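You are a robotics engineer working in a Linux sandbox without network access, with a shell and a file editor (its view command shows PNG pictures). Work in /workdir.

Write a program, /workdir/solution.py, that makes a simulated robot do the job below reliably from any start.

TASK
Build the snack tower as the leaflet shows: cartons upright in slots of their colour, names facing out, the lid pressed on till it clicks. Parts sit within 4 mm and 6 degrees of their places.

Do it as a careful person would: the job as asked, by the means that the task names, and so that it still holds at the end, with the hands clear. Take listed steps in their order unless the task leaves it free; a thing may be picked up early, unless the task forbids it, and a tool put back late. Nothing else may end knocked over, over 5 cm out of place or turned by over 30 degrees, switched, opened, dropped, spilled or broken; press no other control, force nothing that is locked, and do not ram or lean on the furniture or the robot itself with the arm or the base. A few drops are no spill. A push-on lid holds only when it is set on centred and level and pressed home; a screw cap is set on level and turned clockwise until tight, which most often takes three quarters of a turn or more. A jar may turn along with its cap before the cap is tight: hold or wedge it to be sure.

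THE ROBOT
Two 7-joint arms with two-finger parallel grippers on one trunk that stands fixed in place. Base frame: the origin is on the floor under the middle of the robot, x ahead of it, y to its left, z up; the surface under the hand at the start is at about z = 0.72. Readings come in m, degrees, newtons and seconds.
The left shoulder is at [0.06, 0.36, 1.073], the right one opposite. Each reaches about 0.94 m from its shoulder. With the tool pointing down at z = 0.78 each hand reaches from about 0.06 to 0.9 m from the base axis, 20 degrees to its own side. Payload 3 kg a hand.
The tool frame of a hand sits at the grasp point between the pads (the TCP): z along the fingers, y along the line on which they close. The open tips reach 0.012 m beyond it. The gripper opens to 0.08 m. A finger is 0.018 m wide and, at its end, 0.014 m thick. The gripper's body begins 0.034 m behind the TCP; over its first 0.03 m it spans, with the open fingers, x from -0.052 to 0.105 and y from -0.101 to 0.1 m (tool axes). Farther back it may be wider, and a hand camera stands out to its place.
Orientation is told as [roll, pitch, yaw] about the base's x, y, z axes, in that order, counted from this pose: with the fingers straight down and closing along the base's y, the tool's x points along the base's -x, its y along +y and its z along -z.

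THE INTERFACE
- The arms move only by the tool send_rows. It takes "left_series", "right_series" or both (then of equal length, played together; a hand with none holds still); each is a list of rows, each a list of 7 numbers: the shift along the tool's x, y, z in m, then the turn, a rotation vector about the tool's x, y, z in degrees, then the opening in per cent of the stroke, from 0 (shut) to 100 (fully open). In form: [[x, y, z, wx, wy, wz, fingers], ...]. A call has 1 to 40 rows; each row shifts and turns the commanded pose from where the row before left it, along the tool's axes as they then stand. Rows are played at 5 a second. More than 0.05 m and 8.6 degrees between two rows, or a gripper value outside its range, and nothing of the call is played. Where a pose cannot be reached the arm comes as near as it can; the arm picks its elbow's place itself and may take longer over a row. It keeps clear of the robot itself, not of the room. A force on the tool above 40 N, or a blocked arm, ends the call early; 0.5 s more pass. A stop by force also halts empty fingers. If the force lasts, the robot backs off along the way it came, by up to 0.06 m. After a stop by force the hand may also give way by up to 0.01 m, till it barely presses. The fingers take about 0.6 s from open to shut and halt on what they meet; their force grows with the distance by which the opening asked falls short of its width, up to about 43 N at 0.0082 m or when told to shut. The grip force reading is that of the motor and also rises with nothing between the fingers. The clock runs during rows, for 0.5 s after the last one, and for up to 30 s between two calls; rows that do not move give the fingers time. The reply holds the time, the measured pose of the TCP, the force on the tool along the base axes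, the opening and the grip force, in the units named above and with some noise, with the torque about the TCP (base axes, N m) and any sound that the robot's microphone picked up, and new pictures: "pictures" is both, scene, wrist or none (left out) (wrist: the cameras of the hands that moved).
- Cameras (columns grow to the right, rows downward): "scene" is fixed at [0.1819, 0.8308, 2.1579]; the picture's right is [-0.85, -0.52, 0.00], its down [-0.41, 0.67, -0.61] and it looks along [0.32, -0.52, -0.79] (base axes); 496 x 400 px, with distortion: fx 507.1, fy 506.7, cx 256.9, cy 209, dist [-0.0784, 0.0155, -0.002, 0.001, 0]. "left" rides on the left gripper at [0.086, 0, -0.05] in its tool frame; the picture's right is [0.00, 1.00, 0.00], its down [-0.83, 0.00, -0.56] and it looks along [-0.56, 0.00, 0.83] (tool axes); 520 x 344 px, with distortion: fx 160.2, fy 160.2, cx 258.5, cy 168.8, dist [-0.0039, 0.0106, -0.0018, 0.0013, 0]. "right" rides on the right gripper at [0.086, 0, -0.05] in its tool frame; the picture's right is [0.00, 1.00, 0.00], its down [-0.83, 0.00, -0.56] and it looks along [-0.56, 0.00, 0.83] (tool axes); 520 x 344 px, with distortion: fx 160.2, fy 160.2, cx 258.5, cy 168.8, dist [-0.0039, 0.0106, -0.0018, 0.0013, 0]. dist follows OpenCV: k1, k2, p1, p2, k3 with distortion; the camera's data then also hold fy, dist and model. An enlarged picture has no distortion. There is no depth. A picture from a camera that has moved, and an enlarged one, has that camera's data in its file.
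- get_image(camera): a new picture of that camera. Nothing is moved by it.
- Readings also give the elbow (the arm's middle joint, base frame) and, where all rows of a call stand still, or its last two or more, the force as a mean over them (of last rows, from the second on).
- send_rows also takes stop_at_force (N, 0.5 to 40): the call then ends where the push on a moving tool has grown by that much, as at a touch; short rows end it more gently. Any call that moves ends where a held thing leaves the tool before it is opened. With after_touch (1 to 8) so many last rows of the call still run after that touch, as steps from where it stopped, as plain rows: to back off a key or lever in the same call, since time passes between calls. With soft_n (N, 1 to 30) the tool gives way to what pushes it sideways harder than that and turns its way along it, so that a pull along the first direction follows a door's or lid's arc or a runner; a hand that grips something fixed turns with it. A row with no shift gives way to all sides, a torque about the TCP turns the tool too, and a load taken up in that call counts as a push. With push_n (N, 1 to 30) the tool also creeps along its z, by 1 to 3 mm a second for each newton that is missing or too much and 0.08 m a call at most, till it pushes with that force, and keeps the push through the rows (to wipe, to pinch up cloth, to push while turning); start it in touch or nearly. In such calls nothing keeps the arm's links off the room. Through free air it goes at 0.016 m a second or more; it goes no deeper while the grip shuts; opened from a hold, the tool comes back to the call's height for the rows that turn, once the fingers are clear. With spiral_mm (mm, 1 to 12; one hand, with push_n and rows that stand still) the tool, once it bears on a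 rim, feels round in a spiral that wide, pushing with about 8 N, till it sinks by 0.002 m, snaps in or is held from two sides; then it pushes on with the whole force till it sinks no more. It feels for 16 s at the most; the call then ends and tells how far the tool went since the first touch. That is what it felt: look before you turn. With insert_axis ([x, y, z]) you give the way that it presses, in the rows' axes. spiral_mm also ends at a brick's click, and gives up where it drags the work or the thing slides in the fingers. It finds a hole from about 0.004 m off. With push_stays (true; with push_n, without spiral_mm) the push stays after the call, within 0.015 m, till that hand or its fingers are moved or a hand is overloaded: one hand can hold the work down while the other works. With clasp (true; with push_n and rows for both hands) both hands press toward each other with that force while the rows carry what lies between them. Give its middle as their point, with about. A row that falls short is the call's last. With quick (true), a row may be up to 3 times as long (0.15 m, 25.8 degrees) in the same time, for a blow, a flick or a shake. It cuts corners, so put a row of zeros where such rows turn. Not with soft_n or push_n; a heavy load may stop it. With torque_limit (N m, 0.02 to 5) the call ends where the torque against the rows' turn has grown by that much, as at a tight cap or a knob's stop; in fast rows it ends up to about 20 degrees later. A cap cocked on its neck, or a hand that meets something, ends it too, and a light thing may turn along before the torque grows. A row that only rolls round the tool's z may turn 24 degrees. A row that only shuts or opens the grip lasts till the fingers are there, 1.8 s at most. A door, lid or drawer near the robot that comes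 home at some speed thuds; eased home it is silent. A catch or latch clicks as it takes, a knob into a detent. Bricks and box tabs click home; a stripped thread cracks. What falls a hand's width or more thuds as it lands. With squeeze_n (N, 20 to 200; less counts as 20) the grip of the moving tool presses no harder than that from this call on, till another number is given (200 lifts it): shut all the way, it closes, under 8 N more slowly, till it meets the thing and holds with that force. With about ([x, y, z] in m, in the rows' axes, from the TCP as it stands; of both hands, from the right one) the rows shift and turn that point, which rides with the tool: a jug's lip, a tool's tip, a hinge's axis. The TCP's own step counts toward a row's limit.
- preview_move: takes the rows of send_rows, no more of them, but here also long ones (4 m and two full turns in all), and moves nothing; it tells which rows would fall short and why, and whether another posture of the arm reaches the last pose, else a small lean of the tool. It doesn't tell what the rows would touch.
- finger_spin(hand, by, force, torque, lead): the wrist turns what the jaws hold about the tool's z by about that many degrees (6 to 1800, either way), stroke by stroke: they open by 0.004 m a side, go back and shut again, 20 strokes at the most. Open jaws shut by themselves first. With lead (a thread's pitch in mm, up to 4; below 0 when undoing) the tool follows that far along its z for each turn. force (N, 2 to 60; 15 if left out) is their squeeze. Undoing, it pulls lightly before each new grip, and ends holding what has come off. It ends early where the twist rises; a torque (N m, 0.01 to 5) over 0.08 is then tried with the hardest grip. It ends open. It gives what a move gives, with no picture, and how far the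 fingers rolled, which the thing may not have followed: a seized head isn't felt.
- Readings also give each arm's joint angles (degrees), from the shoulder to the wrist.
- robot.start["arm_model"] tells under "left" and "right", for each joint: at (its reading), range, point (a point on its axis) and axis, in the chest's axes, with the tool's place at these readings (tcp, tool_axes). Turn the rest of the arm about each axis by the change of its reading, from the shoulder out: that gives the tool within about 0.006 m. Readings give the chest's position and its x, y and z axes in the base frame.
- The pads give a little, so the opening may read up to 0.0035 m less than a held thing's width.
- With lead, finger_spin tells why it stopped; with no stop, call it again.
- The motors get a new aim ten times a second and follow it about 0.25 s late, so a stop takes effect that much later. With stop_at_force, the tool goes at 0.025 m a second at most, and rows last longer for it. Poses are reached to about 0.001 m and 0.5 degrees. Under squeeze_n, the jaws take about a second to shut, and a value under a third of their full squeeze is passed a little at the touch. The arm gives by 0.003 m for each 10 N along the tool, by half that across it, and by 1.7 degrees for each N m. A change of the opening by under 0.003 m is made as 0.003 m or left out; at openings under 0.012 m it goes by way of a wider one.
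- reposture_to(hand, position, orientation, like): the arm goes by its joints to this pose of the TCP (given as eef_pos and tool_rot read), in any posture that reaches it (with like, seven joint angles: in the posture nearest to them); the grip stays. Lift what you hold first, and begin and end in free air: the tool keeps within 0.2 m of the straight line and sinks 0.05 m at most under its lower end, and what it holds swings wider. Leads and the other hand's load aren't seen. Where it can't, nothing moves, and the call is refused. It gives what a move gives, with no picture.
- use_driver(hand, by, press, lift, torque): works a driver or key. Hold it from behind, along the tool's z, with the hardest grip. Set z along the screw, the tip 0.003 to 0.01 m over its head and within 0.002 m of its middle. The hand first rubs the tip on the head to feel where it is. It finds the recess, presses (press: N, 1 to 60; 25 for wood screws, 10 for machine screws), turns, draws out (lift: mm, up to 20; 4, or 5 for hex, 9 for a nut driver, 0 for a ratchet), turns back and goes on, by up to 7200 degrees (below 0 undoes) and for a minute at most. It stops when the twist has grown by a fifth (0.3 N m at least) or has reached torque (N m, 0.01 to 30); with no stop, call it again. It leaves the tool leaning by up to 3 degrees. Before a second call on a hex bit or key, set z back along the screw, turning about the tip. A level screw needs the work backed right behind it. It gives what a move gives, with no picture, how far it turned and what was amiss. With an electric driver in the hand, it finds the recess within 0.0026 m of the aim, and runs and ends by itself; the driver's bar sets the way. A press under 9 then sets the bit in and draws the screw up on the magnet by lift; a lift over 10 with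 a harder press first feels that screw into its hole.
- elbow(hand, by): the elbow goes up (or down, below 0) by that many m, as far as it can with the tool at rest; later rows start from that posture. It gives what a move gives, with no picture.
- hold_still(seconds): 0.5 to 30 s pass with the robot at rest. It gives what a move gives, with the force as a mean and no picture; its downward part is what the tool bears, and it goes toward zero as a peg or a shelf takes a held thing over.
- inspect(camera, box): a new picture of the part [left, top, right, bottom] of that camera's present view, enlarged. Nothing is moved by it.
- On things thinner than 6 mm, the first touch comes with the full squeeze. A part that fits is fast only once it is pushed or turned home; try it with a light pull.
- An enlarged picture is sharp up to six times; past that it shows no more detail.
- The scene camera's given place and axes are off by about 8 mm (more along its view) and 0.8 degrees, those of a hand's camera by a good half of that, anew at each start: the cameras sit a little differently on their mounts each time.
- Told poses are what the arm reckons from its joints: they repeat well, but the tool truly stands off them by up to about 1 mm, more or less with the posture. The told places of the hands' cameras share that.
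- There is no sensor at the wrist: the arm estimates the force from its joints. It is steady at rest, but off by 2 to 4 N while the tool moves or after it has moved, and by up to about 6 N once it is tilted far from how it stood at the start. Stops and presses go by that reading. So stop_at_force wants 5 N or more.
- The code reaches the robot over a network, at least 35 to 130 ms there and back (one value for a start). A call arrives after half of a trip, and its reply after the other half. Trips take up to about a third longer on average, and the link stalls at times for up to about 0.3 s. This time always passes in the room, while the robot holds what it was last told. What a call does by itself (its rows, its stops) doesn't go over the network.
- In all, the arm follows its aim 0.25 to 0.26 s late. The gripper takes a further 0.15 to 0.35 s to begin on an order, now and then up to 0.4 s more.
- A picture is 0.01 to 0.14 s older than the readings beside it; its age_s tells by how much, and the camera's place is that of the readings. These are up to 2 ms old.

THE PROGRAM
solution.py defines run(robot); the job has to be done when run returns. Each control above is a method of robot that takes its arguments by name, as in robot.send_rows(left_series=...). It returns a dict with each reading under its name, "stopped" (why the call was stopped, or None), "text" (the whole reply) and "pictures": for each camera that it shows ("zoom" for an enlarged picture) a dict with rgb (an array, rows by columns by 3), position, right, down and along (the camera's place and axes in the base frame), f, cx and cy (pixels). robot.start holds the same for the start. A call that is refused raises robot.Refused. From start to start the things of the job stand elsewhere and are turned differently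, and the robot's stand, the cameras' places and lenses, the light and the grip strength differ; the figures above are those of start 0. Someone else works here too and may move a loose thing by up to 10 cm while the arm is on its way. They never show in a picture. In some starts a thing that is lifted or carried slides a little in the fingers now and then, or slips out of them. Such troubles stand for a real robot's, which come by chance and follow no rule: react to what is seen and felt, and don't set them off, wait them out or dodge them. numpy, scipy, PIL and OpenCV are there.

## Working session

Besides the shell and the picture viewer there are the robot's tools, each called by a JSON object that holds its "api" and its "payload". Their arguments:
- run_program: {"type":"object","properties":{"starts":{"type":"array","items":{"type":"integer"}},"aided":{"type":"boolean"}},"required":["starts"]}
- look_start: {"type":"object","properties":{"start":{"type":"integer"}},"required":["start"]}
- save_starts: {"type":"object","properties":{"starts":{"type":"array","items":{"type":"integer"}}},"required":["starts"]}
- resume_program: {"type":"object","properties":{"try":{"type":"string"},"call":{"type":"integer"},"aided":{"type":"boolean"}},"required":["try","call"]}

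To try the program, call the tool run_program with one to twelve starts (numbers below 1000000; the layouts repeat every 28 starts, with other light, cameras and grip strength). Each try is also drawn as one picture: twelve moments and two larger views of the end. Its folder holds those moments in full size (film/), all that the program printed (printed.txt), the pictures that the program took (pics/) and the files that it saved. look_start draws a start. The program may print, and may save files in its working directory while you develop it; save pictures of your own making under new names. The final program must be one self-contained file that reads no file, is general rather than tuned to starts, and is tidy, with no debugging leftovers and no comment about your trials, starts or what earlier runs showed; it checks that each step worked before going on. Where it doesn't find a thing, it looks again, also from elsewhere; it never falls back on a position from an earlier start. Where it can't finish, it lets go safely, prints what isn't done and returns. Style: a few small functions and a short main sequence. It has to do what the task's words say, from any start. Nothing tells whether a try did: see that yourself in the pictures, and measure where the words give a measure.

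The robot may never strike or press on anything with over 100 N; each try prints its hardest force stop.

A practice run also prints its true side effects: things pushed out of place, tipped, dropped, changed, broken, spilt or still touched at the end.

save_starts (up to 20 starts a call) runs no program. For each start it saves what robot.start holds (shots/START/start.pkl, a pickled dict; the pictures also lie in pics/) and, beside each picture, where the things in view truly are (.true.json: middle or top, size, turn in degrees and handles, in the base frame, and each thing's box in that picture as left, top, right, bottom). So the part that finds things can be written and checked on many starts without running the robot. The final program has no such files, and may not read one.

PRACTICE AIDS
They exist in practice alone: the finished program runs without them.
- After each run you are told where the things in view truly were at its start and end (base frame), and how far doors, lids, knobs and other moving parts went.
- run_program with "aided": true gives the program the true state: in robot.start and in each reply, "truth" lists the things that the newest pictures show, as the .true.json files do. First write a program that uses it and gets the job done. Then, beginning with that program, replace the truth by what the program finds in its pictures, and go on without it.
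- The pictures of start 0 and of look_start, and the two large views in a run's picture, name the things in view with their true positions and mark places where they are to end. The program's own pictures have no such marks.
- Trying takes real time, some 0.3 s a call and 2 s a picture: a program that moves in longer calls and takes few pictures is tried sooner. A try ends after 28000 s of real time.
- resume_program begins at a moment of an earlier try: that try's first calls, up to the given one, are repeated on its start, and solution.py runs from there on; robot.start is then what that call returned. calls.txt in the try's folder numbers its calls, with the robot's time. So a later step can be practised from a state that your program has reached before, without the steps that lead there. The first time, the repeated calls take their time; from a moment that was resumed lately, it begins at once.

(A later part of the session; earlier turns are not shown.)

View /workdir/runs/051_start197/film.png

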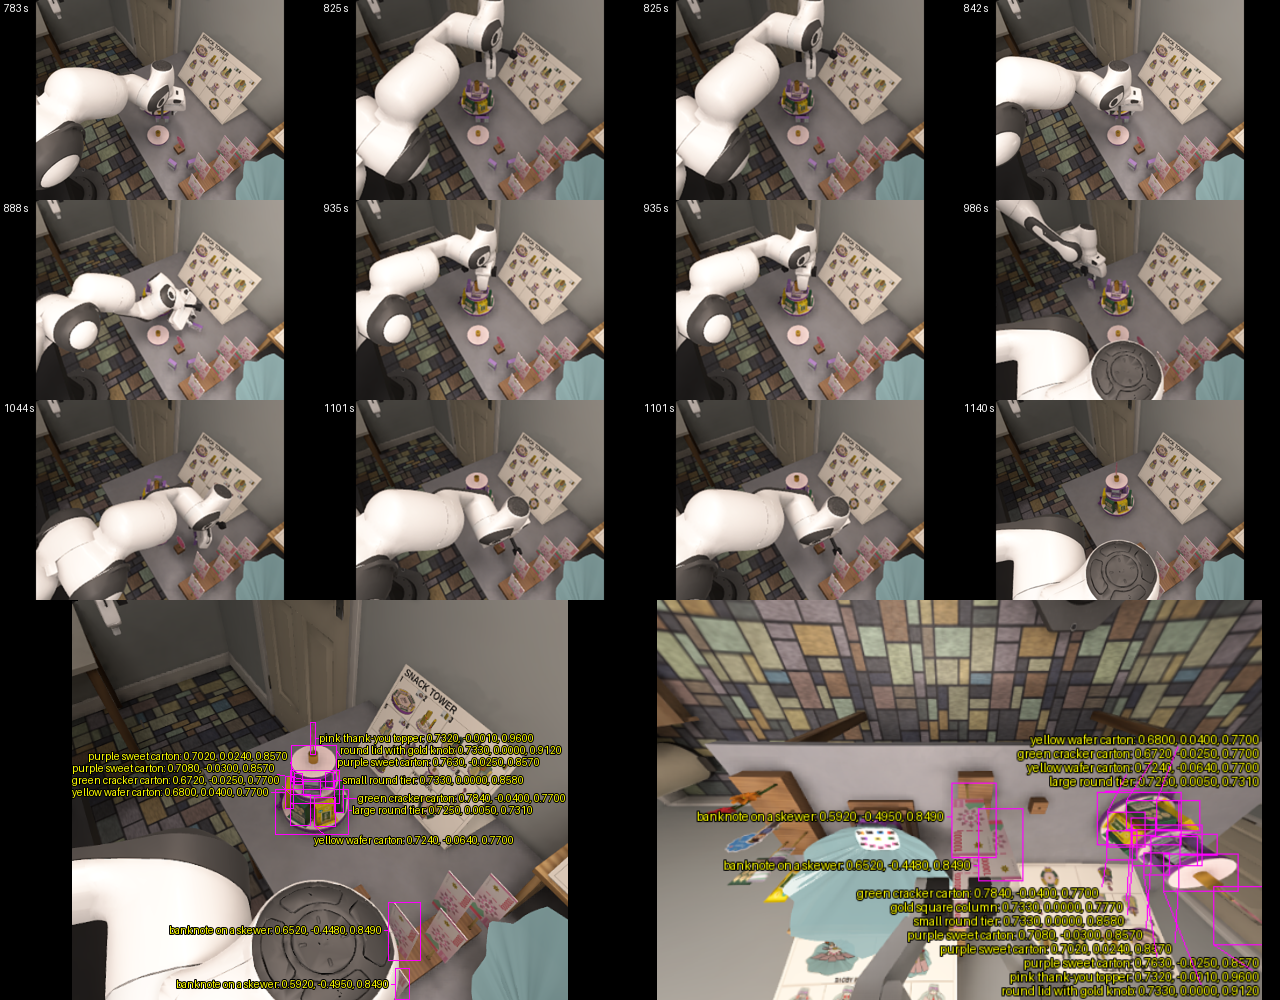

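{"api": "run_program", "payload": {"starts": [152,153,154,155,168,170,171,172,173,174,175,176]}}

```text
start 152: the program ran to its end; ended at 555 s after 290 calls; force stops 0; side effects: none; picture: runs/052_start152/film.png
truly, at the start (base frame, m): large round tier middle [0.732, 0.009, 0.731], turned -84.0 degrees; yellow wafer carton middle [0.514, 0.011, 0.764], turned 71.0 degrees; green cracker carton middle [0.56, 0.01, 0.764], turned 91.0 degrees; yellow wafer carton middle [0.494, -0.166, 0.764], turned 175.0 degrees; green cracker carton middle [0.78, 0.216, 0.764], turned 78.0 degrees; yellow wafer carton middle [0.549, 0.121, 0.764], turned 159.0 degrees; green cracker carton middle [0.663, 0.181, 0.764], turned 172.0 degrees; gold square column middle [0.763, 0.15, 0.771], turned -9.0 degrees; small round tier middle [0.782, -0.328, 0.762], turned 102.0 degrees; purple sweet carton middle [0.524, -0.079, 0.755], turned 52.0 degrees; purple sweet carton middle [0.584, 0.213, 0.755], turned -81.0 degrees; purple sweet carton middle [0.785, -0.212, 0.755], turned 39.0 degrees; purple sweet carton middle [0.522, -0.234, 0.755], turned -160.0 degrees; pink thank-you topper middle [0.626, -0.296, 0.78], turned -90.0 degrees; round lid with gold knob middle [0.62, -0.168, 0.738], turned -83.0 degrees; banknote on a skewer middle [0.602, -0.45, 0.849], turned -90.0 degrees
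truly, at the end (base frame, m): large round tier middle [0.732, 0.009, 0.731], turned -84.0 degrees; yellow wafer carton middle [0.767, 0.069, 0.77], turned 156.0 degrees; green cracker carton middle [0.714, -0.049, 0.77], turned -24.0 degrees; yellow wafer carton middle [0.676, 0.004, 0.77], turned -84.0 degrees; green cracker carton middle [0.805, 0.016, 0.77], turned 94.0 degrees; yellow wafer carton middle [0.778, -0.042, 0.77], turned 36.0 degrees; green cracker carton middle [0.702, 0.062, 0.77], turned -144.0 degrees; gold square column middle [0.741, 0.01, 0.777], turned -174.0 degrees; small round tier middle [0.741, 0.01, 0.858], turned -174.0 degrees; purple sweet carton middle [0.702, 0.007, 0.857], turned -84.0 degrees; purple sweet carton middle [0.78, 0.014, 0.857], turned 96.0 degrees; purple sweet carton middle [0.745, -0.029, 0.857], turned 6.0 degrees; purple sweet carton middle [0.737, 0.049, 0.857], turned -174.0 degrees; pink thank-you topper middle [0.741, 0.012, 0.96], turned -84.0 degrees; round lid with gold knob middle [0.741, 0.01, 0.912], turned 13.0 degrees; banknote on a skewer middle [0.542, -0.495, 0.849], turned -90.0 degrees
The tower is built.

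start 153: the program ran to its end; ended at 672 s after 345 calls; force stops 0; side effects: none; picture: runs/052_start153/film.png
truly, at the start (base frame, m): large round tier middle [0.737, -0.011, 0.731], turned -89.0 degrees; yellow wafer carton middle [0.728, 0.243, 0.764], turned -16.0 degrees; green cracker carton middle [0.514, -0.037, 0.764], turned 140.0 degrees; yellow wafer carton middle [0.513, 0.167, 0.764], turned -37.0 degrees; green cracker carton middle [0.856, 0.142, 0.764], turned -13.0 degrees; yellow wafer carton middle [0.679, 0.113, 0.764], turned -178.0 degrees; green cracker carton middle [0.587, 0.176, 0.764], turned 105.0 degrees; gold square column middle [0.735, 0.177, 0.771], turned 158.0 degrees; small round tier middle [0.804, -0.327, 0.762], turned -89.0 degrees; purple sweet carton middle [0.652, -0.176, 0.755], turned 172.0 degrees; purple sweet carton middle [0.588, 0.018, 0.755], turned 174.0 degrees; purple sweet carton middle [0.658, -0.253, 0.755], turned 89.0 degrees; purple sweet carton middle [0.712, -0.244, 0.755], turned 100.0 degrees; pink thank-you topper middle [0.626, -0.296, 0.78], turned -90.0 degrees; round lid with gold knob middle [0.556, -0.141, 0.738], turned -93.0 degrees; banknote on a skewer middle [0.602, -0.45, 0.849], turned -90.0 degrees
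truly, at the end (base frame, m): large round tier middle [0.737, -0.011, 0.731], turned -89.0 degrees; yellow wafer carton middle [0.68, -0.013, 0.77], turned -89.0 degrees; green cracker carton middle [0.811, -0.01, 0.77], turned 91.0 degrees; yellow wafer carton middle [0.779, -0.066, 0.77], turned 31.0 degrees; green cracker carton middle [0.712, 0.044, 0.77], turned -149.0 degrees; yellow wafer carton middle [0.777, 0.046, 0.77], turned 151.0 degrees; green cracker carton middle [0.713, -0.068, 0.77], turned -29.0 degrees; gold square column middle [0.745, -0.011, 0.777], turned 2.0 degrees; small round tier middle [0.745, -0.011, 0.858], turned 2.0 degrees; purple sweet carton middle [0.743, 0.028, 0.857], turned -178.0 degrees; purple sweet carton middle [0.784, -0.01, 0.857], turned 92.0 degrees; purple sweet carton middle [0.706, -0.012, 0.857], turned -88.0 degrees; purple sweet carton middle [0.746, -0.05, 0.857], turned 2.0 degrees; pink thank-you topper middle [0.746, -0.011, 0.96], turned -89.0 degrees; round lid with gold knob middle [0.745, -0.011, 0.912], turned -48.0 degrees; banknote on a skewer middle [0.542, -0.495, 0.849], turned -90.0 degrees
Looking again: stopped in row 4 (right hand): the held thing left the tool; the commanded pose is now the measured one
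The tower is built.

start 154: the program ran to its end; ended at 829 s after 405 calls; force stops 0; side effects: none; picture: runs/052_start154/film.png
truly, at the start (base frame, m): large round tier middle [0.754, -0.106, 0.731], turned -91.0 degrees; yellow wafer carton middle [0.604, -0.158, 0.764], turned -82.0 degrees; green cracker carton middle [0.567, 0.109, 0.764], turned -106.0 degrees; yellow wafer carton middle [0.574, -0.019, 0.764], turned 42.0 degrees; green cracker carton middle [0.545, -0.111, 0.764], turned 78.0 degrees; yellow wafer carton middle [0.884, 0.071, 0.764], turned 32.0 degrees; green cracker carton middle [0.615, 0.165, 0.764], turned -6.0 degrees; gold square column middle [0.786, 0.088, 0.771], turned 121.0 degrees; small round tier middle [0.793, -0.386, 0.762], turned 105.0 degrees; purple sweet carton middle [0.522, -0.251, 0.755], turned -22.0 degrees; purple sweet carton middle [0.673, -0.386, 0.755], turned 93.0 degrees; purple sweet carton middle [0.544, -0.182, 0.755], turned 176.0 degrees; purple sweet carton middle [0.575, -0.439, 0.755], turned 54.0 degrees; pink thank-you topper middle [0.626, -0.396, 0.78], turned -90.0 degrees; round lid with gold knob middle [0.625, -0.27, 0.738], turned -90.0 degrees; banknote on a skewer middle [0.602, -0.55, 0.849], turned -90.0 degrees
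truly, at the end (base frame, m): large round tier middle [0.754, -0.106, 0.731], turned -91.0 degrees; yellow wafer carton middle [0.698, -0.105, 0.77], turned -91.0 degrees; green cracker carton middle [0.729, -0.162, 0.77], turned -32.0 degrees; yellow wafer carton middle [0.797, -0.05, 0.77], turned 149.0 degrees; green cracker carton middle [0.732, -0.05, 0.77], turned -151.0 degrees; yellow wafer carton middle [0.795, -0.163, 0.77], turned 29.0 degrees; green cracker carton middle [0.828, -0.107, 0.77], turned 88.0 degrees; gold square column middle [0.763, -0.106, 0.777], turned 89.0 degrees; small round tier middle [0.764, -0.106, 0.858], turned -1.0 degrees; purple sweet carton middle [0.763, -0.145, 0.857], turned -1.0 degrees; purple sweet carton middle [0.764, -0.067, 0.857], turned 179.0 degrees; purple sweet carton middle [0.725, -0.105, 0.857], turned -91.0 degrees; purple sweet carton middle [0.803, -0.108, 0.857], turned 89.0 degrees; pink thank-you topper middle [0.763, -0.106, 0.96], turned -92.0 degrees; round lid with gold knob middle [0.764, -0.106, 0.912], turned -140.0 degrees; banknote on a skewer middle [0.542, -0.595, 0.849], turned -90.0 degrees
Looking again: the yellow is not where it was
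Looking again: the fingers missed the yellow
The tower is built.

start 155: the program ran to its end; ended at 549 s after 296 calls; force stops 0; side effects: none; picture: runs/052_start155/film.png
truly, at the start (base frame, m): large round tier middle [0.796, -0.07, 0.731], turned -90.0 degrees; yellow wafer carton middle [0.541, -0.209, 0.764], turned -162.0 degrees; green cracker carton middle [0.65, -0.047, 0.764], turned -142.0 degrees; yellow wafer carton middle [0.775, 0.111, 0.764], turned -94.0 degrees; green cracker carton middle [0.613, 0.054, 0.764], turned 105.0 degrees; yellow wafer carton middle [0.679, 0.063, 0.764], turned -100.0 degrees; green cracker carton middle [0.599, 0.136, 0.764], turned 97.0 degrees; gold square column middle [0.568, -0.096, 0.771], turned -158.0 degrees; small round tier middle [0.834, -0.32, 0.762], turned 6.0 degrees; purple sweet carton middle [0.606, -0.393, 0.755], turned 133.0 degrees; purple sweet carton middle [0.766, -0.215, 0.755], turned -151.0 degrees; purple sweet carton middle [0.568, -0.016, 0.755], turned -105.0 degrees; purple sweet carton middle [0.727, -0.392, 0.755], turned -141.0 degrees; pink thank-you topper middle [0.676, -0.346, 0.78], turned -90.0 degrees; round lid with gold knob middle [0.642, -0.227, 0.738], turned -86.0 degrees; banknote on a skewer middle [0.592, -0.545, 0.849], turned -90.0 degrees
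truly, at the end (base frame, m): large round tier middle [0.756, -0.098, 0.731], turned -38.0 degrees; yellow wafer carton middle [0.721, -0.142, 0.77], turned -37.0 degrees; green cracker carton middle [0.696, -0.081, 0.77], turned -98.0 degrees; yellow wafer carton middle [0.737, -0.03, 0.77], turned -158.0 degrees; green cracker carton middle [0.801, -0.039, 0.77], turned 142.0 degrees; yellow wafer carton middle [0.825, -0.099, 0.77], turned 82.0 degrees; green cracker carton middle [0.786, -0.151, 0.77], turned 22.0 degrees; gold square column middle [0.761, -0.091, 0.777], turned -128.0 degrees; small round tier middle [0.761, -0.091, 0.858], turned -37.0 degrees; purple sweet carton middle [0.731, -0.067, 0.857], turned -127.0 degrees; purple sweet carton middle [0.792, -0.114, 0.857], turned 53.0 degrees; purple sweet carton middle [0.737, -0.122, 0.857], turned -38.0 degrees; purple sweet carton middle [0.785, -0.06, 0.857], turned 142.0 degrees; pink thank-you topper middle [0.762, -0.092, 0.96], turned -39.0 degrees; round lid with gold knob middle [0.761, -0.091, 0.912], turned -34.0 degrees; banknote on a skewer middle [0.592, -0.545, 0.849], turned -90.0 degrees
The tower is built.

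start 168: the program ran to its end; ended at 615 s after 323 calls; force stops 0; side effects: none; picture: runs/052_start168/film.png
truly, at the start (base frame, m): large round tier middle [0.796, -0.07, 0.731], turned -90.0 degrees; yellow wafer carton middle [0.611, -0.099, 0.764], turned -27.0 degrees; green cracker carton middle [0.803, 0.101, 0.764], turned 75.0 degrees; yellow wafer carton middle [0.573, 0.053, 0.764], turned 17.0 degrees; green cracker carton middle [0.697, 0.152, 0.764], turned -85.0 degrees; yellow wafer carton middle [0.58, 0.126, 0.764], turned 138.0 degrees; green cracker carton middle [0.889, 0.108, 0.764], turned 76.0 degrees; gold square column middle [0.624, -0.012, 0.771], turned 75.0 degrees; small round tier middle [0.835, -0.293, 0.762], turned -76.0 degrees; purple sweet carton middle [0.598, 0.221, 0.755], turned 129.0 degrees; purple sweet carton middle [0.614, -0.374, 0.755], turned -19.0 degrees; purple sweet carton middle [0.57, -0.237, 0.755], turned -124.0 degrees; purple sweet carton middle [0.724, -0.35, 0.755], turned 150.0 degrees; pink thank-you topper middle [0.676, -0.346, 0.78], turned -90.0 degrees; round lid with gold knob middle [0.684, -0.234, 0.738], turned -94.0 degrees; banknote on a skewer middle [0.652, -0.5, 0.849], turned -90.0 degrees
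truly, at the end (base frame, m): large round tier middle [0.753, -0.088, 0.731], turned -107.0 degrees; yellow wafer carton middle [0.699, -0.072, 0.77], turned -107.0 degrees; green cracker carton middle [0.747, -0.026, 0.77], turned -167.0 degrees; yellow wafer carton middle [0.777, -0.154, 0.77], turned 13.0 degrees; green cracker carton middle [0.713, -0.134, 0.77], turned -47.0 degrees; yellow wafer carton middle [0.809, -0.047, 0.77], turned 133.0 degrees; green cracker carton middle [0.824, -0.11, 0.77], turned 73.0 degrees; gold square column middle [0.761, -0.091, 0.777], turned -108.0 degrees; small round tier middle [0.761, -0.09, 0.858], turned 162.0 degrees; purple sweet carton middle [0.773, -0.053, 0.857], turned 162.0 degrees; purple sweet carton middle [0.724, -0.079, 0.857], turned -107.0 degrees; purple sweet carton middle [0.798, -0.102, 0.857], turned 73.0 degrees; purple sweet carton middle [0.749, -0.128, 0.857], turned -17.0 degrees; pink thank-you topper middle [0.76, -0.09, 0.96], turned -109.0 degrees; round lid with gold knob middle [0.761, -0.09, 0.912], turned 159.0 degrees; banknote on a skewer middle [0.592, -0.545, 0.849], turned -90.0 degrees
The tower is built.

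start 170: the program ran to its end; ended at 590 s after 307 calls; force stops 0; side effects: none; picture: runs/052_start170/film.png
truly, at the start (base frame, m): large round tier middle [0.746, 0.08, 0.731], turned -90.0 degrees; yellow wafer carton middle [0.691, 0.208, 0.764], turned -2.0 degrees; green cracker carton middle [0.531, 0.341, 0.764], turned 26.0 degrees; yellow wafer carton middle [0.607, 0.222, 0.764], turned -1.0 degrees; green cracker carton middle [0.572, 0.166, 0.764], turned 21.0 degrees; yellow wafer carton middle [0.784, 0.317, 0.764], turned 124.0 degrees; green cracker carton middle [0.627, 0.307, 0.764], turned -132.0 degrees; gold square column middle [0.828, 0.235, 0.771], turned -19.0 degrees; small round tier middle [0.77, -0.149, 0.762], turned -10.0 degrees; purple sweet carton middle [0.553, 0.022, 0.755], turned 14.0 degrees; purple sweet carton middle [0.789, -0.051, 0.755], turned 172.0 degrees; purple sweet carton middle [0.509, 0.1, 0.755], turned -175.0 degrees; purple sweet carton middle [0.611, -0.276, 0.755], turned -110.0 degrees; pink thank-you topper middle [0.626, -0.196, 0.78], turned -90.0 degrees; round lid with gold knob middle [0.597, -0.077, 0.738], turned -90.0 degrees; banknote on a skewer middle [0.602, -0.35, 0.849], turned -90.0 degrees
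truly, at the end (base frame, m): large round tier middle [0.746, 0.08, 0.731], turned -90.0 degrees; yellow wafer carton middle [0.788, 0.137, 0.77], turned 150.0 degrees; green cracker carton middle [0.82, 0.08, 0.77], turned 90.0 degrees; yellow wafer carton middle [0.69, 0.08, 0.77], turned -90.0 degrees; green cracker carton middle [0.722, 0.024, 0.77], turned -30.0 degrees; yellow wafer carton middle [0.788, 0.023, 0.77], turned 29.0 degrees; green cracker carton middle [0.722, 0.137, 0.77], turned -150.0 degrees; gold square column middle [0.755, 0.08, 0.777], turned 180.0 degrees; small round tier middle [0.755, 0.08, 0.858], turned -93.0 degrees; purple sweet carton middle [0.754, 0.041, 0.857], turned -3.0 degrees; purple sweet carton middle [0.717, 0.082, 0.857], turned -93.0 degrees; purple sweet carton middle [0.757, 0.119, 0.857], turned 177.0 degrees; purple sweet carton middle [0.794, 0.078, 0.857], turned 88.0 degrees; pink thank-you topper middle [0.754, 0.079, 0.96], turned -90.0 degrees; round lid with gold knob middle [0.755, 0.08, 0.912], turned -139.0 degrees; banknote on a skewer middle [0.542, -0.395, 0.849], turned -90.0 degrees
The tower is built.

start 171: the program ran to its end; ended at 804 s after 400 calls; force stops 0; side effects: none; picture: runs/052_start171/film.png
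truly, at the start (base frame, m): large round tier middle [0.755, -0.103, 0.731], turned -3.0 degrees; yellow wafer carton middle [0.577, 0.124, 0.764], turned -70.0 degrees; green cracker carton middle [0.649, 0.103, 0.764], turned 68.0 degrees; yellow wafer carton middle [0.802, 0.049, 0.764], turned -63.0 degrees; green cracker carton middle [0.583, 0.05, 0.764], turned 101.0 degrees; yellow wafer carton middle [0.599, -0.109, 0.764], turned 38.0 degrees; green cracker carton middle [0.894, 0.102, 0.764], turned 62.0 degrees; gold square column middle [0.609, -0.19, 0.771], turned -107.0 degrees; small round tier middle [0.79, -0.41, 0.762], turned 165.0 degrees; purple sweet carton middle [0.807, -0.241, 0.755], turned -22.0 degrees; purple sweet carton middle [0.741, -0.253, 0.755], turned -25.0 degrees; purple sweet carton middle [0.669, -0.428, 0.755], turned -46.0 degrees; purple sweet carton middle [0.809, -0.298, 0.755], turned -166.0 degrees; pink thank-you topper middle [0.626, -0.395, 0.78], turned -90.0 degrees; round lid with gold knob middle [0.607, -0.288, 0.738], turned -90.0 degrees; banknote on a skewer middle [0.602, -0.55, 0.849], turned -90.0 degrees
truly, at the end (base frame, m): large round tier middle [0.755, -0.103, 0.731], turned -3.0 degrees; yellow wafer carton middle [0.753, -0.16, 0.77], turned -3.0 degrees; green cracker carton middle [0.81, -0.131, 0.77], turned 57.0 degrees; yellow wafer carton middle [0.701, -0.059, 0.77], turned -121.0 degrees; green cracker carton middle [0.759, -0.03, 0.77], turned 179.0 degrees; yellow wafer carton middle [0.813, -0.066, 0.77], turned 117.0 degrees; green cracker carton middle [0.697, -0.125, 0.77], turned -63.0 degrees; gold square column middle [0.756, -0.095, 0.777], turned 177.0 degrees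; small round tier middle [0.756, -0.095, 0.858], turned 177.0 degrees; purple sweet carton middle [0.795, -0.098, 0.857], turned 87.0 degrees; purple sweet carton middle [0.754, -0.135, 0.857], turned -3.0 degrees; purple sweet carton middle [0.717, -0.093, 0.857], turned -93.0 degrees; purple sweet carton middle [0.759, -0.057, 0.857], turned 177.0 degrees; pink thank-you topper middle [0.755, -0.096, 0.96], turned -3.0 degrees; round lid with gold knob middle [0.756, -0.095, 0.912], turned -51.0 degrees; banknote on a skewer middle [0.542, -0.595, 0.849], turned -90.0 degrees
Looking again: stopped in row 4 (left hand): the held thing left the tool; the commanded pose is now the measured one
Looking again: stopped in row 8 (right hand): the held thing left the tool; the commanded pose is now the measured one
The tower is built.

start 172: the program ran to its end; ended at 1497 s after 609 calls; force stops 0; side effects: none; picture: runs/052_start172/film.png
truly, at the start (base frame, m): large round tier middle [0.708, -0.036, 0.731], turned -92.0 degrees; yellow wafer carton middle [0.602, 0.165, 0.764], turned 45.0 degrees; green cracker carton middle [0.481, -0.162, 0.764], turned -50.0 degrees; yellow wafer carton middle [0.492, 0.225, 0.764], turned 22.0 degrees; green cracker carton middle [0.587, 0.091, 0.764], turned 175.0 degrees; yellow wafer carton middle [0.478, 0.121, 0.764], turned 83.0 degrees; green cracker carton middle [0.759, 0.113, 0.764], turned 47.0 degrees; gold square column middle [0.561, 0.019, 0.771], turned 69.0 degrees; small round tier middle [0.728, -0.294, 0.762], turned -70.0 degrees; purple sweet carton middle [0.487, -0.087, 0.755], turned 100.0 degrees; purple sweet carton middle [0.669, -0.426, 0.755], turned -13.0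 degrees; purple sweet carton middle [0.48, -0.325, 0.755], turned -119.0 degrees; purple sweet carton middle [0.614, -0.299, 0.755], turned -76.0 degrees; pink thank-you topper middle [0.576, -0.346, 0.78], turned -90.0 degrees; round lid with gold knob middle [0.578, -0.205, 0.738], turned -91.0 degrees; banknote on a skewer middle [0.552, -0.5, 0.849], turned -90.0 degrees
truly, at the end (base frame, m): large round tier middle [0.708, -0.036, 0.731], turned -91.0 degrees; yellow wafer carton middle [0.751, 0.019, 0.77], turned 149.0 degrees; green cracker carton middle [0.481, -0.162, 0.764], turned -50.0 degrees; yellow wafer carton middle [0.54, 0.121, 0.764], turned -60.0 degrees; green cracker carton middle [0.464, 0.142, 0.73], turned 30.0 degrees; yellow wafer carton middle [0.749, -0.093, 0.77], turned 28.0 degrees; green cracker carton middle [0.759, 0.113, 0.764], turned 47.0 degrees; gold square column middle [0.736, -0.195, 0.772], turned 90.0 degrees; small round tier middle [0.728, -0.294, 0.762], turned -70.0 degrees; purple sweet carton middle [0.487, -0.087, 0.755], turned 100.0 degrees; purple sweet carton middle [0.669, -0.426, 0.755], turned -13.0 degrees; purple sweet carton middle [0.48, -0.325, 0.755], turned -119.0 degrees; purple sweet carton middle [0.614, -0.299, 0.755], turned -76.0 degrees; pink thank-you topper middle [0.576, -0.346, 0.78], turned -90.0 degrees; round lid with gold knob middle [0.578, -0.205, 0.738], turned -91.0 degrees; banknote on a skewer middle [0.492, -0.545, 0.849], turned -90.0 degrees
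Looking again: stopped in row 14 (right hand): the held thing left the tool; the commanded pose is now the measured one
Looking again: the green did not follow
Looking again: the purple is not where it was
Looking again: the green is not where it was
Looking again: the hand met something on its way to the green
Looking again: the hand met something on its way to the green
Looking again: the hand met something on its way to the green
Looking again: the hand met something on its way to the green
Looking again: the hand met something on its way to the green
Looking again: the hand met something on its way to the green
Looking again: the hand met something on its way to the green
Looking again: the hand met something on its way to the green
Looking again: the hand met something on its way to the green
Looking again: the green is not where it was
Looking again: the right arm fell short
Stopped: too much went wrong
Not in place: yellow, green, column, small tier, purple, lid, topper

start 173: the program ran to its end; ended at 792 s after 392 calls; force stops 0; side effects: none; picture: runs/052_start173/film.png
truly, at the start (base frame, m): large round tier middle [0.696, -0.02, 0.731], turned -90.0 degrees; yellow wafer carton middle [0.531, 0.183, 0.764], turned -41.0 degrees; green cracker carton middle [0.47, 0.0, 0.764], turned 50.0 degrees; yellow wafer carton middle [0.778, 0.108, 0.764], turned -11.0 degrees; green cracker carton middle [0.737, 0.217, 0.764], turned -141.0 degrees; yellow wafer carton middle [0.494, 0.072, 0.764], turned 127.0 degrees; green cracker carton middle [0.555, -0.014, 0.764], turned -36.0 degrees; gold square column middle [0.667, 0.22, 0.771], turned 81.0 degrees; small round tier middle [0.699, -0.27, 0.762], turned -101.0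 degrees; purple sweet carton middle [0.606, 0.11, 0.755], turned -43.0 degrees; purple sweet carton middle [0.746, -0.162, 0.755], turned 155.0 degrees; purple sweet carton middle [0.517, -0.263, 0.755], turned 8.0 degrees; purple sweet carton middle [0.519, -0.38, 0.755], turned 22.0 degrees; pink thank-you topper middle [0.576, -0.295, 0.78], turned -90.0 degrees; round lid with gold knob middle [0.519, -0.135, 0.738], turned 2.0 degrees; banknote on a skewer middle [0.552, -0.45, 0.849], turned -90.0 degrees
truly, at the end (base frame, m): large round tier middle [0.696, -0.02, 0.731], turned -90.0 degrees; yellow wafer carton middle [0.737, 0.036, 0.77], turned 150.0 degrees; green cracker carton middle [0.672, -0.076, 0.77], turned -30.0 degrees; yellow wafer carton middle [0.64, -0.019, 0.77], turned -91.0 degrees; green cracker carton middle [0.673, 0.037, 0.77], turned -150.0 degrees; yellow wafer carton middle [0.737, -0.076, 0.77], turned 31.0 degrees; green cracker carton middle [0.77, -0.02, 0.77], turned 90.0 degrees; gold square column middle [0.705, -0.02, 0.777], turned 180.0 degrees; small round tier middle [0.705, -0.02, 0.858], turned 88.0 degrees; purple sweet carton middle [0.705, -0.059, 0.857], turned -2.0 degrees; purple sweet carton middle [0.745, -0.021, 0.857], turned 88.0 degrees; purple sweet carton middle [0.667, -0.018, 0.857], turned -92.0 degrees; pink thank-you topper middle [0.705, -0.021, 0.96], turned -91.0 degrees; round lid with gold knob middle [0.705, -0.02, 0.912], turned -93.0 degrees; banknote on a skewer middle [0.492, -0.495, 0.849], turned -90.0 degrees; banknote on a skewer middle [0.552, -0.45, 0.849], turned -90.0 degrees
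Looking again: stopped in row 9 (left hand): the held thing left the tool; the commanded pose is now the measured one
Looking again: the lid is not where it was
The tower is built.

start 174: the program ran to its end; ended at 592 s after 294 calls; force stops 0; side effects: none; picture: runs/052_start174/film.png
truly, at the start (base frame, m): large round tier middle [0.776, -0.003, 0.731], turned 90.0 degrees; yellow wafer carton middle [0.571, -0.143, 0.764], turned -21.0 degrees; green cracker carton middle [0.54, -0.218, 0.764], turned -86.0 degrees; yellow wafer carton middle [0.624, 0.007, 0.764], turned -142.0 degrees; green cracker carton middle [0.589, 0.16, 0.764], turned 72.0 degrees; yellow wafer carton middle [0.801, 0.171, 0.764], turned -26.0 degrees; green cracker carton middle [0.776, -0.154, 0.764], turned -157.0 degrees; gold square column middle [0.604, -0.062, 0.771], turned -96.0 degrees; small round tier middle [0.909, -0.419, 0.762], turned -165.0 degrees; purple sweet carton middle [0.715, -0.438, 0.755], turned 39.0 degrees; purple sweet carton middle [0.684, -0.158, 0.755], turned 106.0 degrees; purple sweet carton middle [0.623, -0.483, 0.755], turned 1.0 degrees; purple sweet carton middle [0.803, -0.247, 0.755], turned -133.0 degrees; pink thank-you topper middle [0.676, -0.395, 0.78], turned -90.0 degrees; round lid with gold knob middle [0.639, -0.265, 0.738], turned -102.0 degrees; banknote on a skewer middle [0.652, -0.55, 0.849], turned -90.0 degrees
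truly, at the end (base frame, m): large round tier middle [0.747, -0.042, 0.731], turned 90.0 degrees; yellow wafer carton middle [0.803, -0.042, 0.77], turned 90.0 degrees; green cracker carton middle [0.673, -0.042, 0.77], turned -90.0 degrees; yellow wafer carton middle [0.707, -0.098, 0.77], turned -30.0 degrees; green cracker carton middle [0.771, -0.097, 0.77], turned 31.0 degrees; yellow wafer carton middle [0.706, 0.014, 0.77], turned -149.0 degrees; green cracker carton middle [0.77, 0.015, 0.77], turned 151.0 degrees; gold square column middle [0.739, -0.041, 0.777], turned -90.0 degrees; small round tier middle [0.739, -0.041, 0.858], turned -179.0 degrees; purple sweet carton middle [0.7, -0.042, 0.857], turned -89.0 degrees; purple sweet carton middle [0.74, -0.08, 0.857], turned 1.0 degrees; purple sweet carton middle [0.738, -0.002, 0.857], turned -179.0 degrees; pink thank-you topper middle [0.738, -0.042, 0.96], turned 92.0 degrees; round lid with gold knob middle [0.739, -0.041, 0.912], turned -10.0 degrees; banknote on a skewer middle [0.592, -0.595, 0.849], turned -90.0 degrees; banknote on a skewer middle [0.652, -0.55, 0.849], turned -90.0 degrees
The tower is built.

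start 175: the program ran to its end; ended at 576 s after 303 calls; force stops 0; side effects: none; picture: runs/052_start175/film.png
truly, at the start (base frame, m): large round tier middle [0.696, -0.07, 0.731], turned -90.0 degrees; yellow wafer carton middle [0.654, 0.176, 0.764], turned 108.0 degrees; green cracker carton middle [0.606, 0.17, 0.764], turned -89.0 degrees; yellow wafer carton middle [0.517, 0.083, 0.764], turned -135.0 degrees; green cracker carton middle [0.605, 0.061, 0.764], turned 164.0 degrees; yellow wafer carton middle [0.759, 0.167, 0.764], turned -33.0 degrees; green cracker carton middle [0.743, 0.067, 0.764], turned 30.0 degrees; gold square column middle [0.514, -0.001, 0.771], turned -21.0 degrees; small round tier middle [0.76, -0.4, 0.762], turned 95.0 degrees; purple sweet carton middle [0.466, -0.104, 0.755], turned -10.0 degrees; purple sweet carton middle [0.549, -0.095, 0.755], turned -7.0 degrees; purple sweet carton middle [0.475, -0.162, 0.755], turned 105.0 degrees; purple sweet carton middle [0.479, -0.359, 0.755], turned -90.0 degrees; pink thank-you topper middle [0.576, -0.345, 0.78], turned -90.0 degrees; round lid with gold knob middle [0.574, -0.226, 0.738], turned -91.0 degrees; banknote on a skewer middle [0.552, -0.5, 0.849], turned -90.0 degrees
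truly, at the end (base frame, m): large round tier middle [0.696, -0.07, 0.731], turned -90.0 degrees; yellow wafer carton middle [0.738, -0.014, 0.77], turned 150.0 degrees; green cracker carton middle [0.672, -0.127, 0.77], turned -30.0 degrees; yellow wafer carton middle [0.737, -0.126, 0.77], turned 30.0 degrees; green cracker carton middle [0.77, -0.07, 0.77], turned 89.0 degrees; yellow wafer carton middle [0.64, -0.07, 0.77], turned -89.0 degrees; green cracker carton middle [0.673, -0.013, 0.77], turned -150.0 degrees; gold square column middle [0.705, -0.07, 0.777], turned -90.0 degrees; small round tier middle [0.706, -0.071, 0.858], turned 0.0 degrees; purple sweet carton middle [0.667, -0.07, 0.857], turned -90.0 degrees; purple sweet carton middle [0.706, -0.11, 0.857], turned -1.0 degrees; purple sweet carton middle [0.706, -0.032, 0.857], turned 180.0 degrees; purple sweet carton middle [0.745, -0.071, 0.857], turned 89.0 degrees; pink thank-you topper middle [0.707, -0.071, 0.96], turned -91.0 degrees; round lid with gold knob middle [0.706, -0.071, 0.912], turned -140.0 degrees; banknote on a skewer middle [0.492, -0.545, 0.849], turned -90.0 degrees
The tower is built.

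start 176: the program ran to its end; ended at 612 s after 319 calls; force stops 0; side effects: none; picture: runs/052_start176/film.png
truly, at the start (base frame, m): large round tier middle [0.798, -0.102, 0.731], turned -92.0 degrees; yellow wafer carton middle [0.568, -0.304, 0.764], turned 129.0 degrees; green cracker carton middle [0.589, -0.115, 0.764], turned -40.0 degrees; yellow wafer carton middle [0.578, 0.049, 0.764], turned 115.0 degrees; green cracker carton middle [0.66, 0.049, 0.764], turned -32.0 degrees; yellow wafer carton middle [0.718, 0.168, 0.764], turned -51.0 degrees; green cracker carton middle [0.853, 0.119, 0.764], turned 106.0 degrees; gold square column middle [0.768, 0.043, 0.771], turned -136.0 degrees; small round tier middle [0.826, -0.373, 0.762], turned -90.0 degrees; purple sweet carton middle [0.578, 0.117, 0.755], turned -101.0 degrees; purple sweet carton middle [0.584, -0.38, 0.755], turned 116.0 degrees; purple sweet carton middle [0.695, -0.505, 0.755], turned -18.0 degrees; purple sweet carton middle [0.721, -0.391, 0.755], turned -161.0 degrees; pink thank-you topper middle [0.676, -0.395, 0.78], turned -90.0 degrees; round lid with gold knob middle [0.686, -0.286, 0.738], turned -99.0 degrees; banknote on a skewer middle [0.652, -0.55, 0.849], turned -90.0 degrees
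truly, at the end (base frame, m): large round tier middle [0.752, -0.122, 0.731], turned -93.0 degrees; yellow wafer carton middle [0.79, -0.18, 0.77], turned 28.0 degrees; green cracker carton middle [0.725, -0.177, 0.77], turned -33.0 degrees; yellow wafer carton middle [0.796, -0.068, 0.77], turned 147.0 degrees; green cracker carton middle [0.826, -0.126, 0.77], turned 87.0 degrees; yellow wafer carton middle [0.696, -0.119, 0.77], turned -93.0 degrees; green cracker carton middle [0.731, -0.065, 0.77], turned -152.0 degrees; gold square column middle [0.761, -0.123, 0.777], turned -3.0 degrees; small round tier middle [0.761, -0.123, 0.858], turned 177.0 degrees; purple sweet carton middle [0.721, -0.121, 0.857], turned -93.0 degrees; purple sweet carton middle [0.8, -0.124, 0.857], turned 87.0 degrees; purple sweet carton middle [0.759, -0.162, 0.857], turned -3.0 degrees; pink thank-you topper middle [0.76, -0.123, 0.96], turned -95.0 degrees; round lid with gold knob middle [0.761, -0.123, 0.912], turned 169.0 degrees; banknote on a skewer middle [0.592, -0.595, 0.849], turned -90.0 degrees; banknote on a skewer middle [0.652, -0.55, 0.849], turned -90.0 degrees
The tower is built.
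```

```bash
cd /workdir; cat dev/sheet.py; cat dev/slips.py; sed -n 1,400p runs/052_start172/calls.txt | cut -c1-150 | sed -n 60,200p
```

```text
import sys,glob,cv2,json,numpy as np
run=sys.argv[1];a,b=int(sys.argv[2]),int(sys.argv[3]);n=int(sys.argv[4]) if len(sys.argv)>4 else 6
fs=sorted(glob.glob(f'/workdir/runs/{run}/pics/*zoom.png'));w=1600//n;h=w*2//3
ims=[]
for i in range(a,min(b,len(fs))):
    im=cv2.resize(cv2.imread(fs[i]),(w,h),interpolation=cv2.INTER_AREA);p=json.load(open(fs[i][:-3]+'json'))['position']
    cv2.putText(im,'%d %.2f %.2f %.2f'%(i,*p),(3,14),0,.45,(0,255,255),1);ims.append(im)
while len(ims)%n: ims.append(ims[0]*0)
cv2.imwrite('/workdir/o.png',np.vstack([np.hstack(ims[i:i+n]) for i in range(0,len(ims),n)]));print(len(fs))
import sys,glob,cv2,json,numpy as np
rows=[]
for run in sys.argv[1:]:
    fs=sorted(glob.glob(f'/workdir/runs/{run}/pics/*zoom.png'))
    z=[json.load(open(f[:-3]+'json'))['position'][2] for f in fs]
    hi=[abs(v-1.09)<.003 for v in z]
    starts=[i for i in range(8,len(fs)-4) if all(hi[i:i+4]) and not hi[i-1]]
    print(run,starts)
    for s in starts:
        ims=[]
        for i in (s-1,s+1,s+2,s+5):
            im=cv2.resize(cv2.imread(fs[i]),(400,280));cv2.putText(im,run[4:]+' '+fs[i][-12:-9],(5,18),0,.55,(0,255,255),2);ims.append(im)
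        rows.append(np.hstack(ims))
for k in range(0,len(rows),4): cv2.imwrite(f'/workdir/o{k//4}.png',np.vstack(rows[k:k+4]))
60 149.3 s send_rows
61 154.3 s send_rows
62 154.4 s inspect
63 155.5 s send_rows
64 158.9 s send_rows
65 159.0 s inspect
66 160.4 s send_rows
67 162.8 s send_rows
68 163.9 s send_rows
69 165.7 s send_rows
70 166.5 s send_rows
71 166.6 s inspect
72 170.8 s send_rows
73 170.9 s inspect
74 172.0 s send_rows
75 174.8 s send_rows
76 176.7 s send_rows
77 180.0 s send_rows
78 181.2 s send_rows
79 182.6 s send_rows
80 186.8 s send_rows
81 188.2 s elbow
82 189.2 s send_rows
83 189.3 s inspect
84 192.1 s send_rows
85 192.2 s inspect
86 197.2 s send_rows
87 197.3 s inspect
88 199.7 s send_rows
89 199.8 s inspect
90 206.5 s send_rows
91 209.9 s send_rows
92 210.0 s inspect
93 212.4 s send_rows
94 212.5 s inspect
95 217.3 s send_rows
96 217.4 s inspect
97 220.0 s send_rows
98 220.1 s inspect
99 257.5 s send_rows
100 257.6 s inspect
101 260.2 s send_rows
102 260.3 s inspect
103 275.2 s send_rows
104 276.1 s elbow
105 277.1 s send_rows
106 283.7 s send_rows
107 283.8 s inspect
108 285.0 s send_rows
109 287.6 s send_rows
110 288.9 s send_rows
111 293.5 s send_rows
112 293.6 s inspect
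113 294.7 s send_rows
114 297.0 s send_rows
115 298.2 s send_rows
116 300.0 s send_rows
117 300.1 s inspect
118 318.0 s send_rows
119 323.8 s send_rows
120 323.9 s inspect
121 325.0 s send_rows
122 327.8 s send_rows
123 329.7 s send_rows
124 335.8 s send_rows
125 336.8 s elbow
126 337.8 s send_rows
127 337.9 s inspect
128 339.1 s send_rows
129 341.4 s send_rows
130 342.4 s send_rows
131 344.2 s send_rows
132 344.4 s inspect
133 358.5 s send_rows
134 365.7 s send_rows
135 365.8 s inspect
136 367.0 s send_rows
137 369.6 s send_rows
138 371.4 s send_rows
139 376.9 s send_rows
140 378.0 s elbow
141 379.0 s send_rows
142 379.1 s inspect
143 380.3 s send_rows
144 382.5 s send_rows
145 383.9 s send_rows
146 385.7 s send_rows
147 385.8 s inspect
148 396.1 s send_rows
149 396.2 s inspect
150 397.4 s send_rows
151 400.2 s send_rows
152 401.8 s send_rows
153 402.8 s send_rows
154 407.0 s send_rows
155 408.8 s send_rows
156 408.9 s inspect
157 411.1 s send_rows
158 416.4 s send_rows
159 416.5 s inspect
160 418.9 s send_rows
161 419.0 s inspect
162 424.0 s send_rows
163 424.1 s inspect
164 426.5 s send_rows
165 426.6 s inspect
166 433.1 s send_rows
167 436.6 s send_rows
168 436.7 s inspect
169 439.1 s send_rows
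170 439.2 s inspect
171 444.4 s send_rows
172 446.0 s elbow
173 447.0 s send_rows
174 447.1 s inspect
175 449.5 s send_rows
176 449.6 s inspect
177 488.2 s send_rows
178 489.0 s send_rows
179 489.1 s inspect
180 499.2 s send_rows
181 499.4 s inspect
182 500.5 s send_rows
183 503.3 s send_rows
184 504.7 s send_rows
185 509.1 s send_rows
186 510.8 s elbow
187 511.8 s send_rows
188 511.9 s inspect
189 513.2 s send_rows
190 517.4 s send_rows
191 517.5 s inspect
192 518.6 s send_rows
193 520.8 s send_rows
194 521.8 s send_rows
195 523.6 s send_rows
196 523.7 s inspect
197 526.0 s send_rows
198 530.2 s send_rows
199 530.3 s inspect
200 532.8 s send_rows
```

View /workdir/runs/052_start172/film.png

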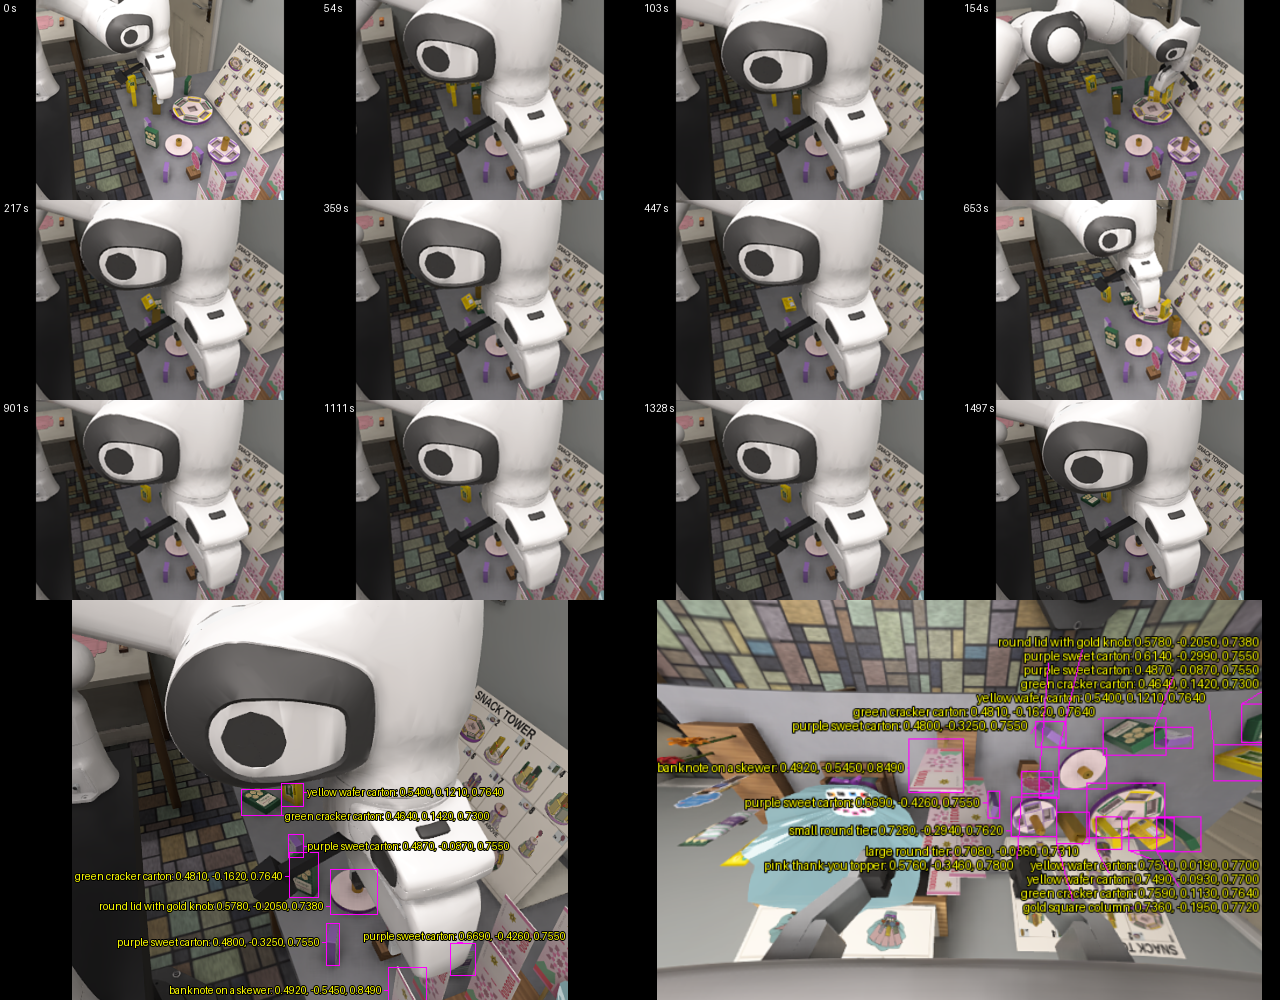

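```bash
cd /workdir && python3 dev/sheet.py 052_start172 18 54 6; ls runs/052_start172/pics/*zoom.png | sed 's/.*\///;s/_zoom.png//' | tr '\n' ' '
```

```text
191
004 006 009 011 015 018 021 023 026 028 031 038 041 043 050 056 060 067 074 080 083 090 092 104 107 109 111 115 117 119 122 125 127 133 139 144 148 156 161 165 173 178 180 188 191 193 196 198 201 203 208 210 214 216 223 227 232 235 237 239 241 245 247 251 253 257 261 266 271 274 276 278 282 284 286 288 292 294 298 300 303 305 308 315 317 319 321 324 326 331 333 338 344 347 349 351 354 356 360 362 368 374 376 378 380 383 386 390 392 397 399 401 409 411 413 417 420 422 426 428 434 436 438 445 447 449 453 456 459 463 465 468 472 474 481 483 486 488 491 493 497 499 504 511 513 515 517 520 522 526 528 533 535 537 545 547 549 553 556 558 562 564 570 574 576 583 585 587 589 592 594 598 600 604 606 608 613 618 622 630 633 635 639 641 643 645 648 650 654 656 659 
```

View /workdir/o.png

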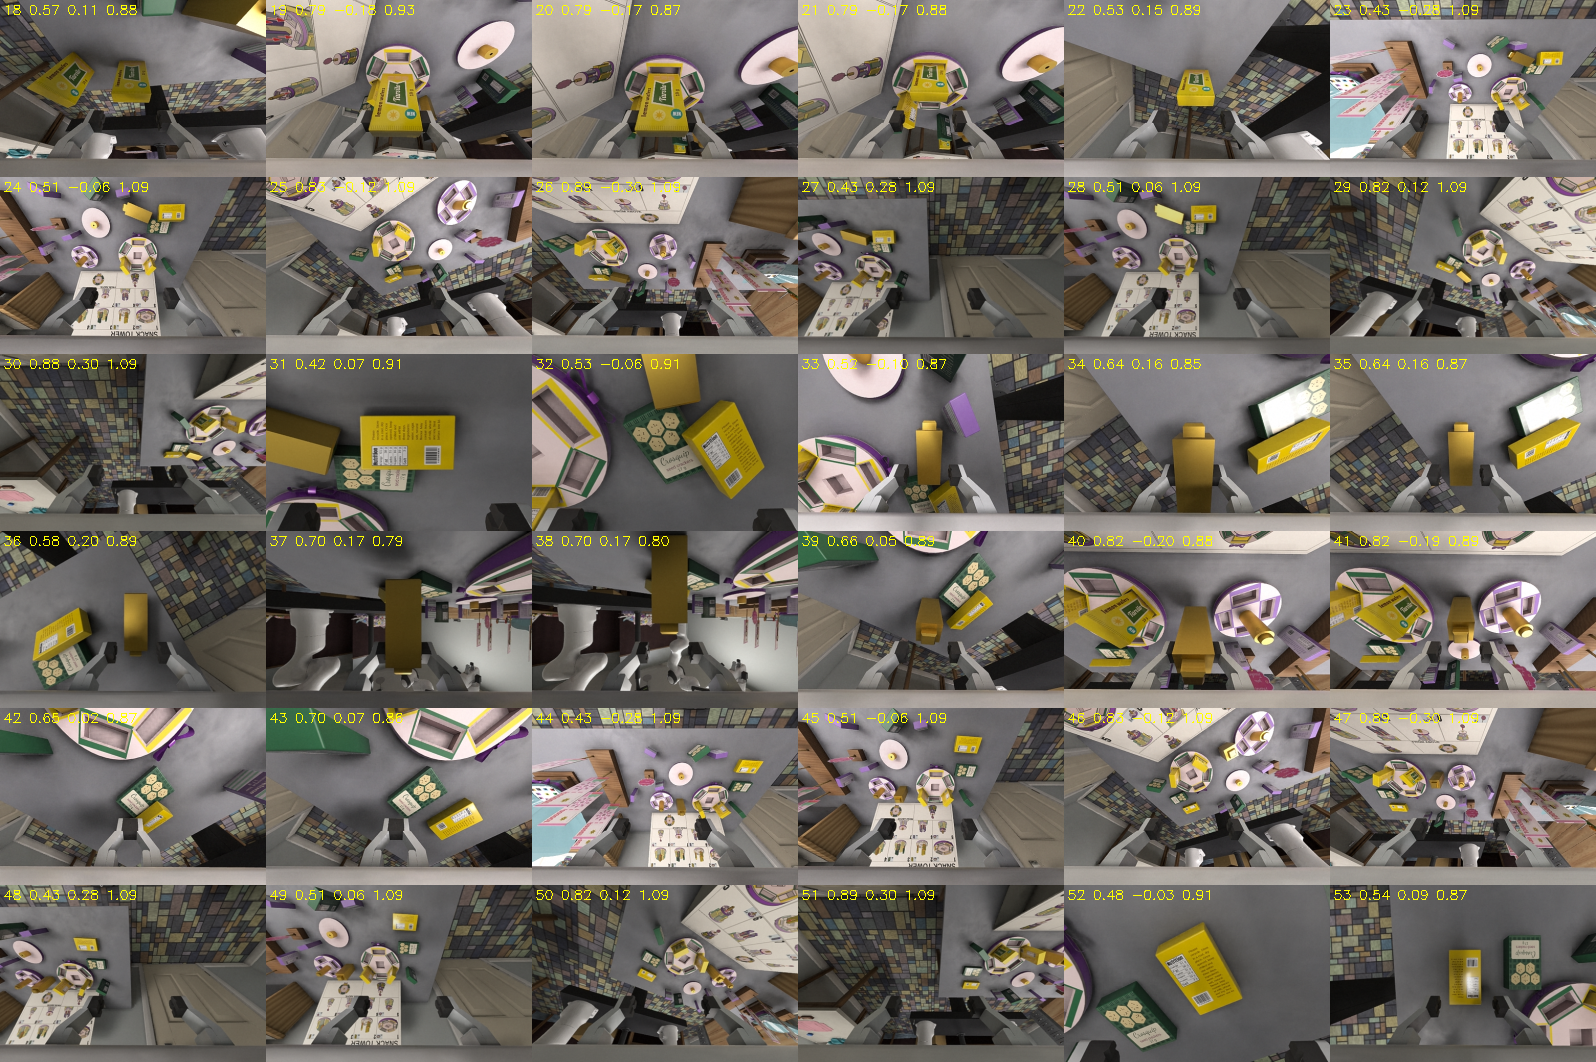

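```bash
cd /workdir && python3 dev/sheet.py 052_start172 53 89 6
```

```text
191
```

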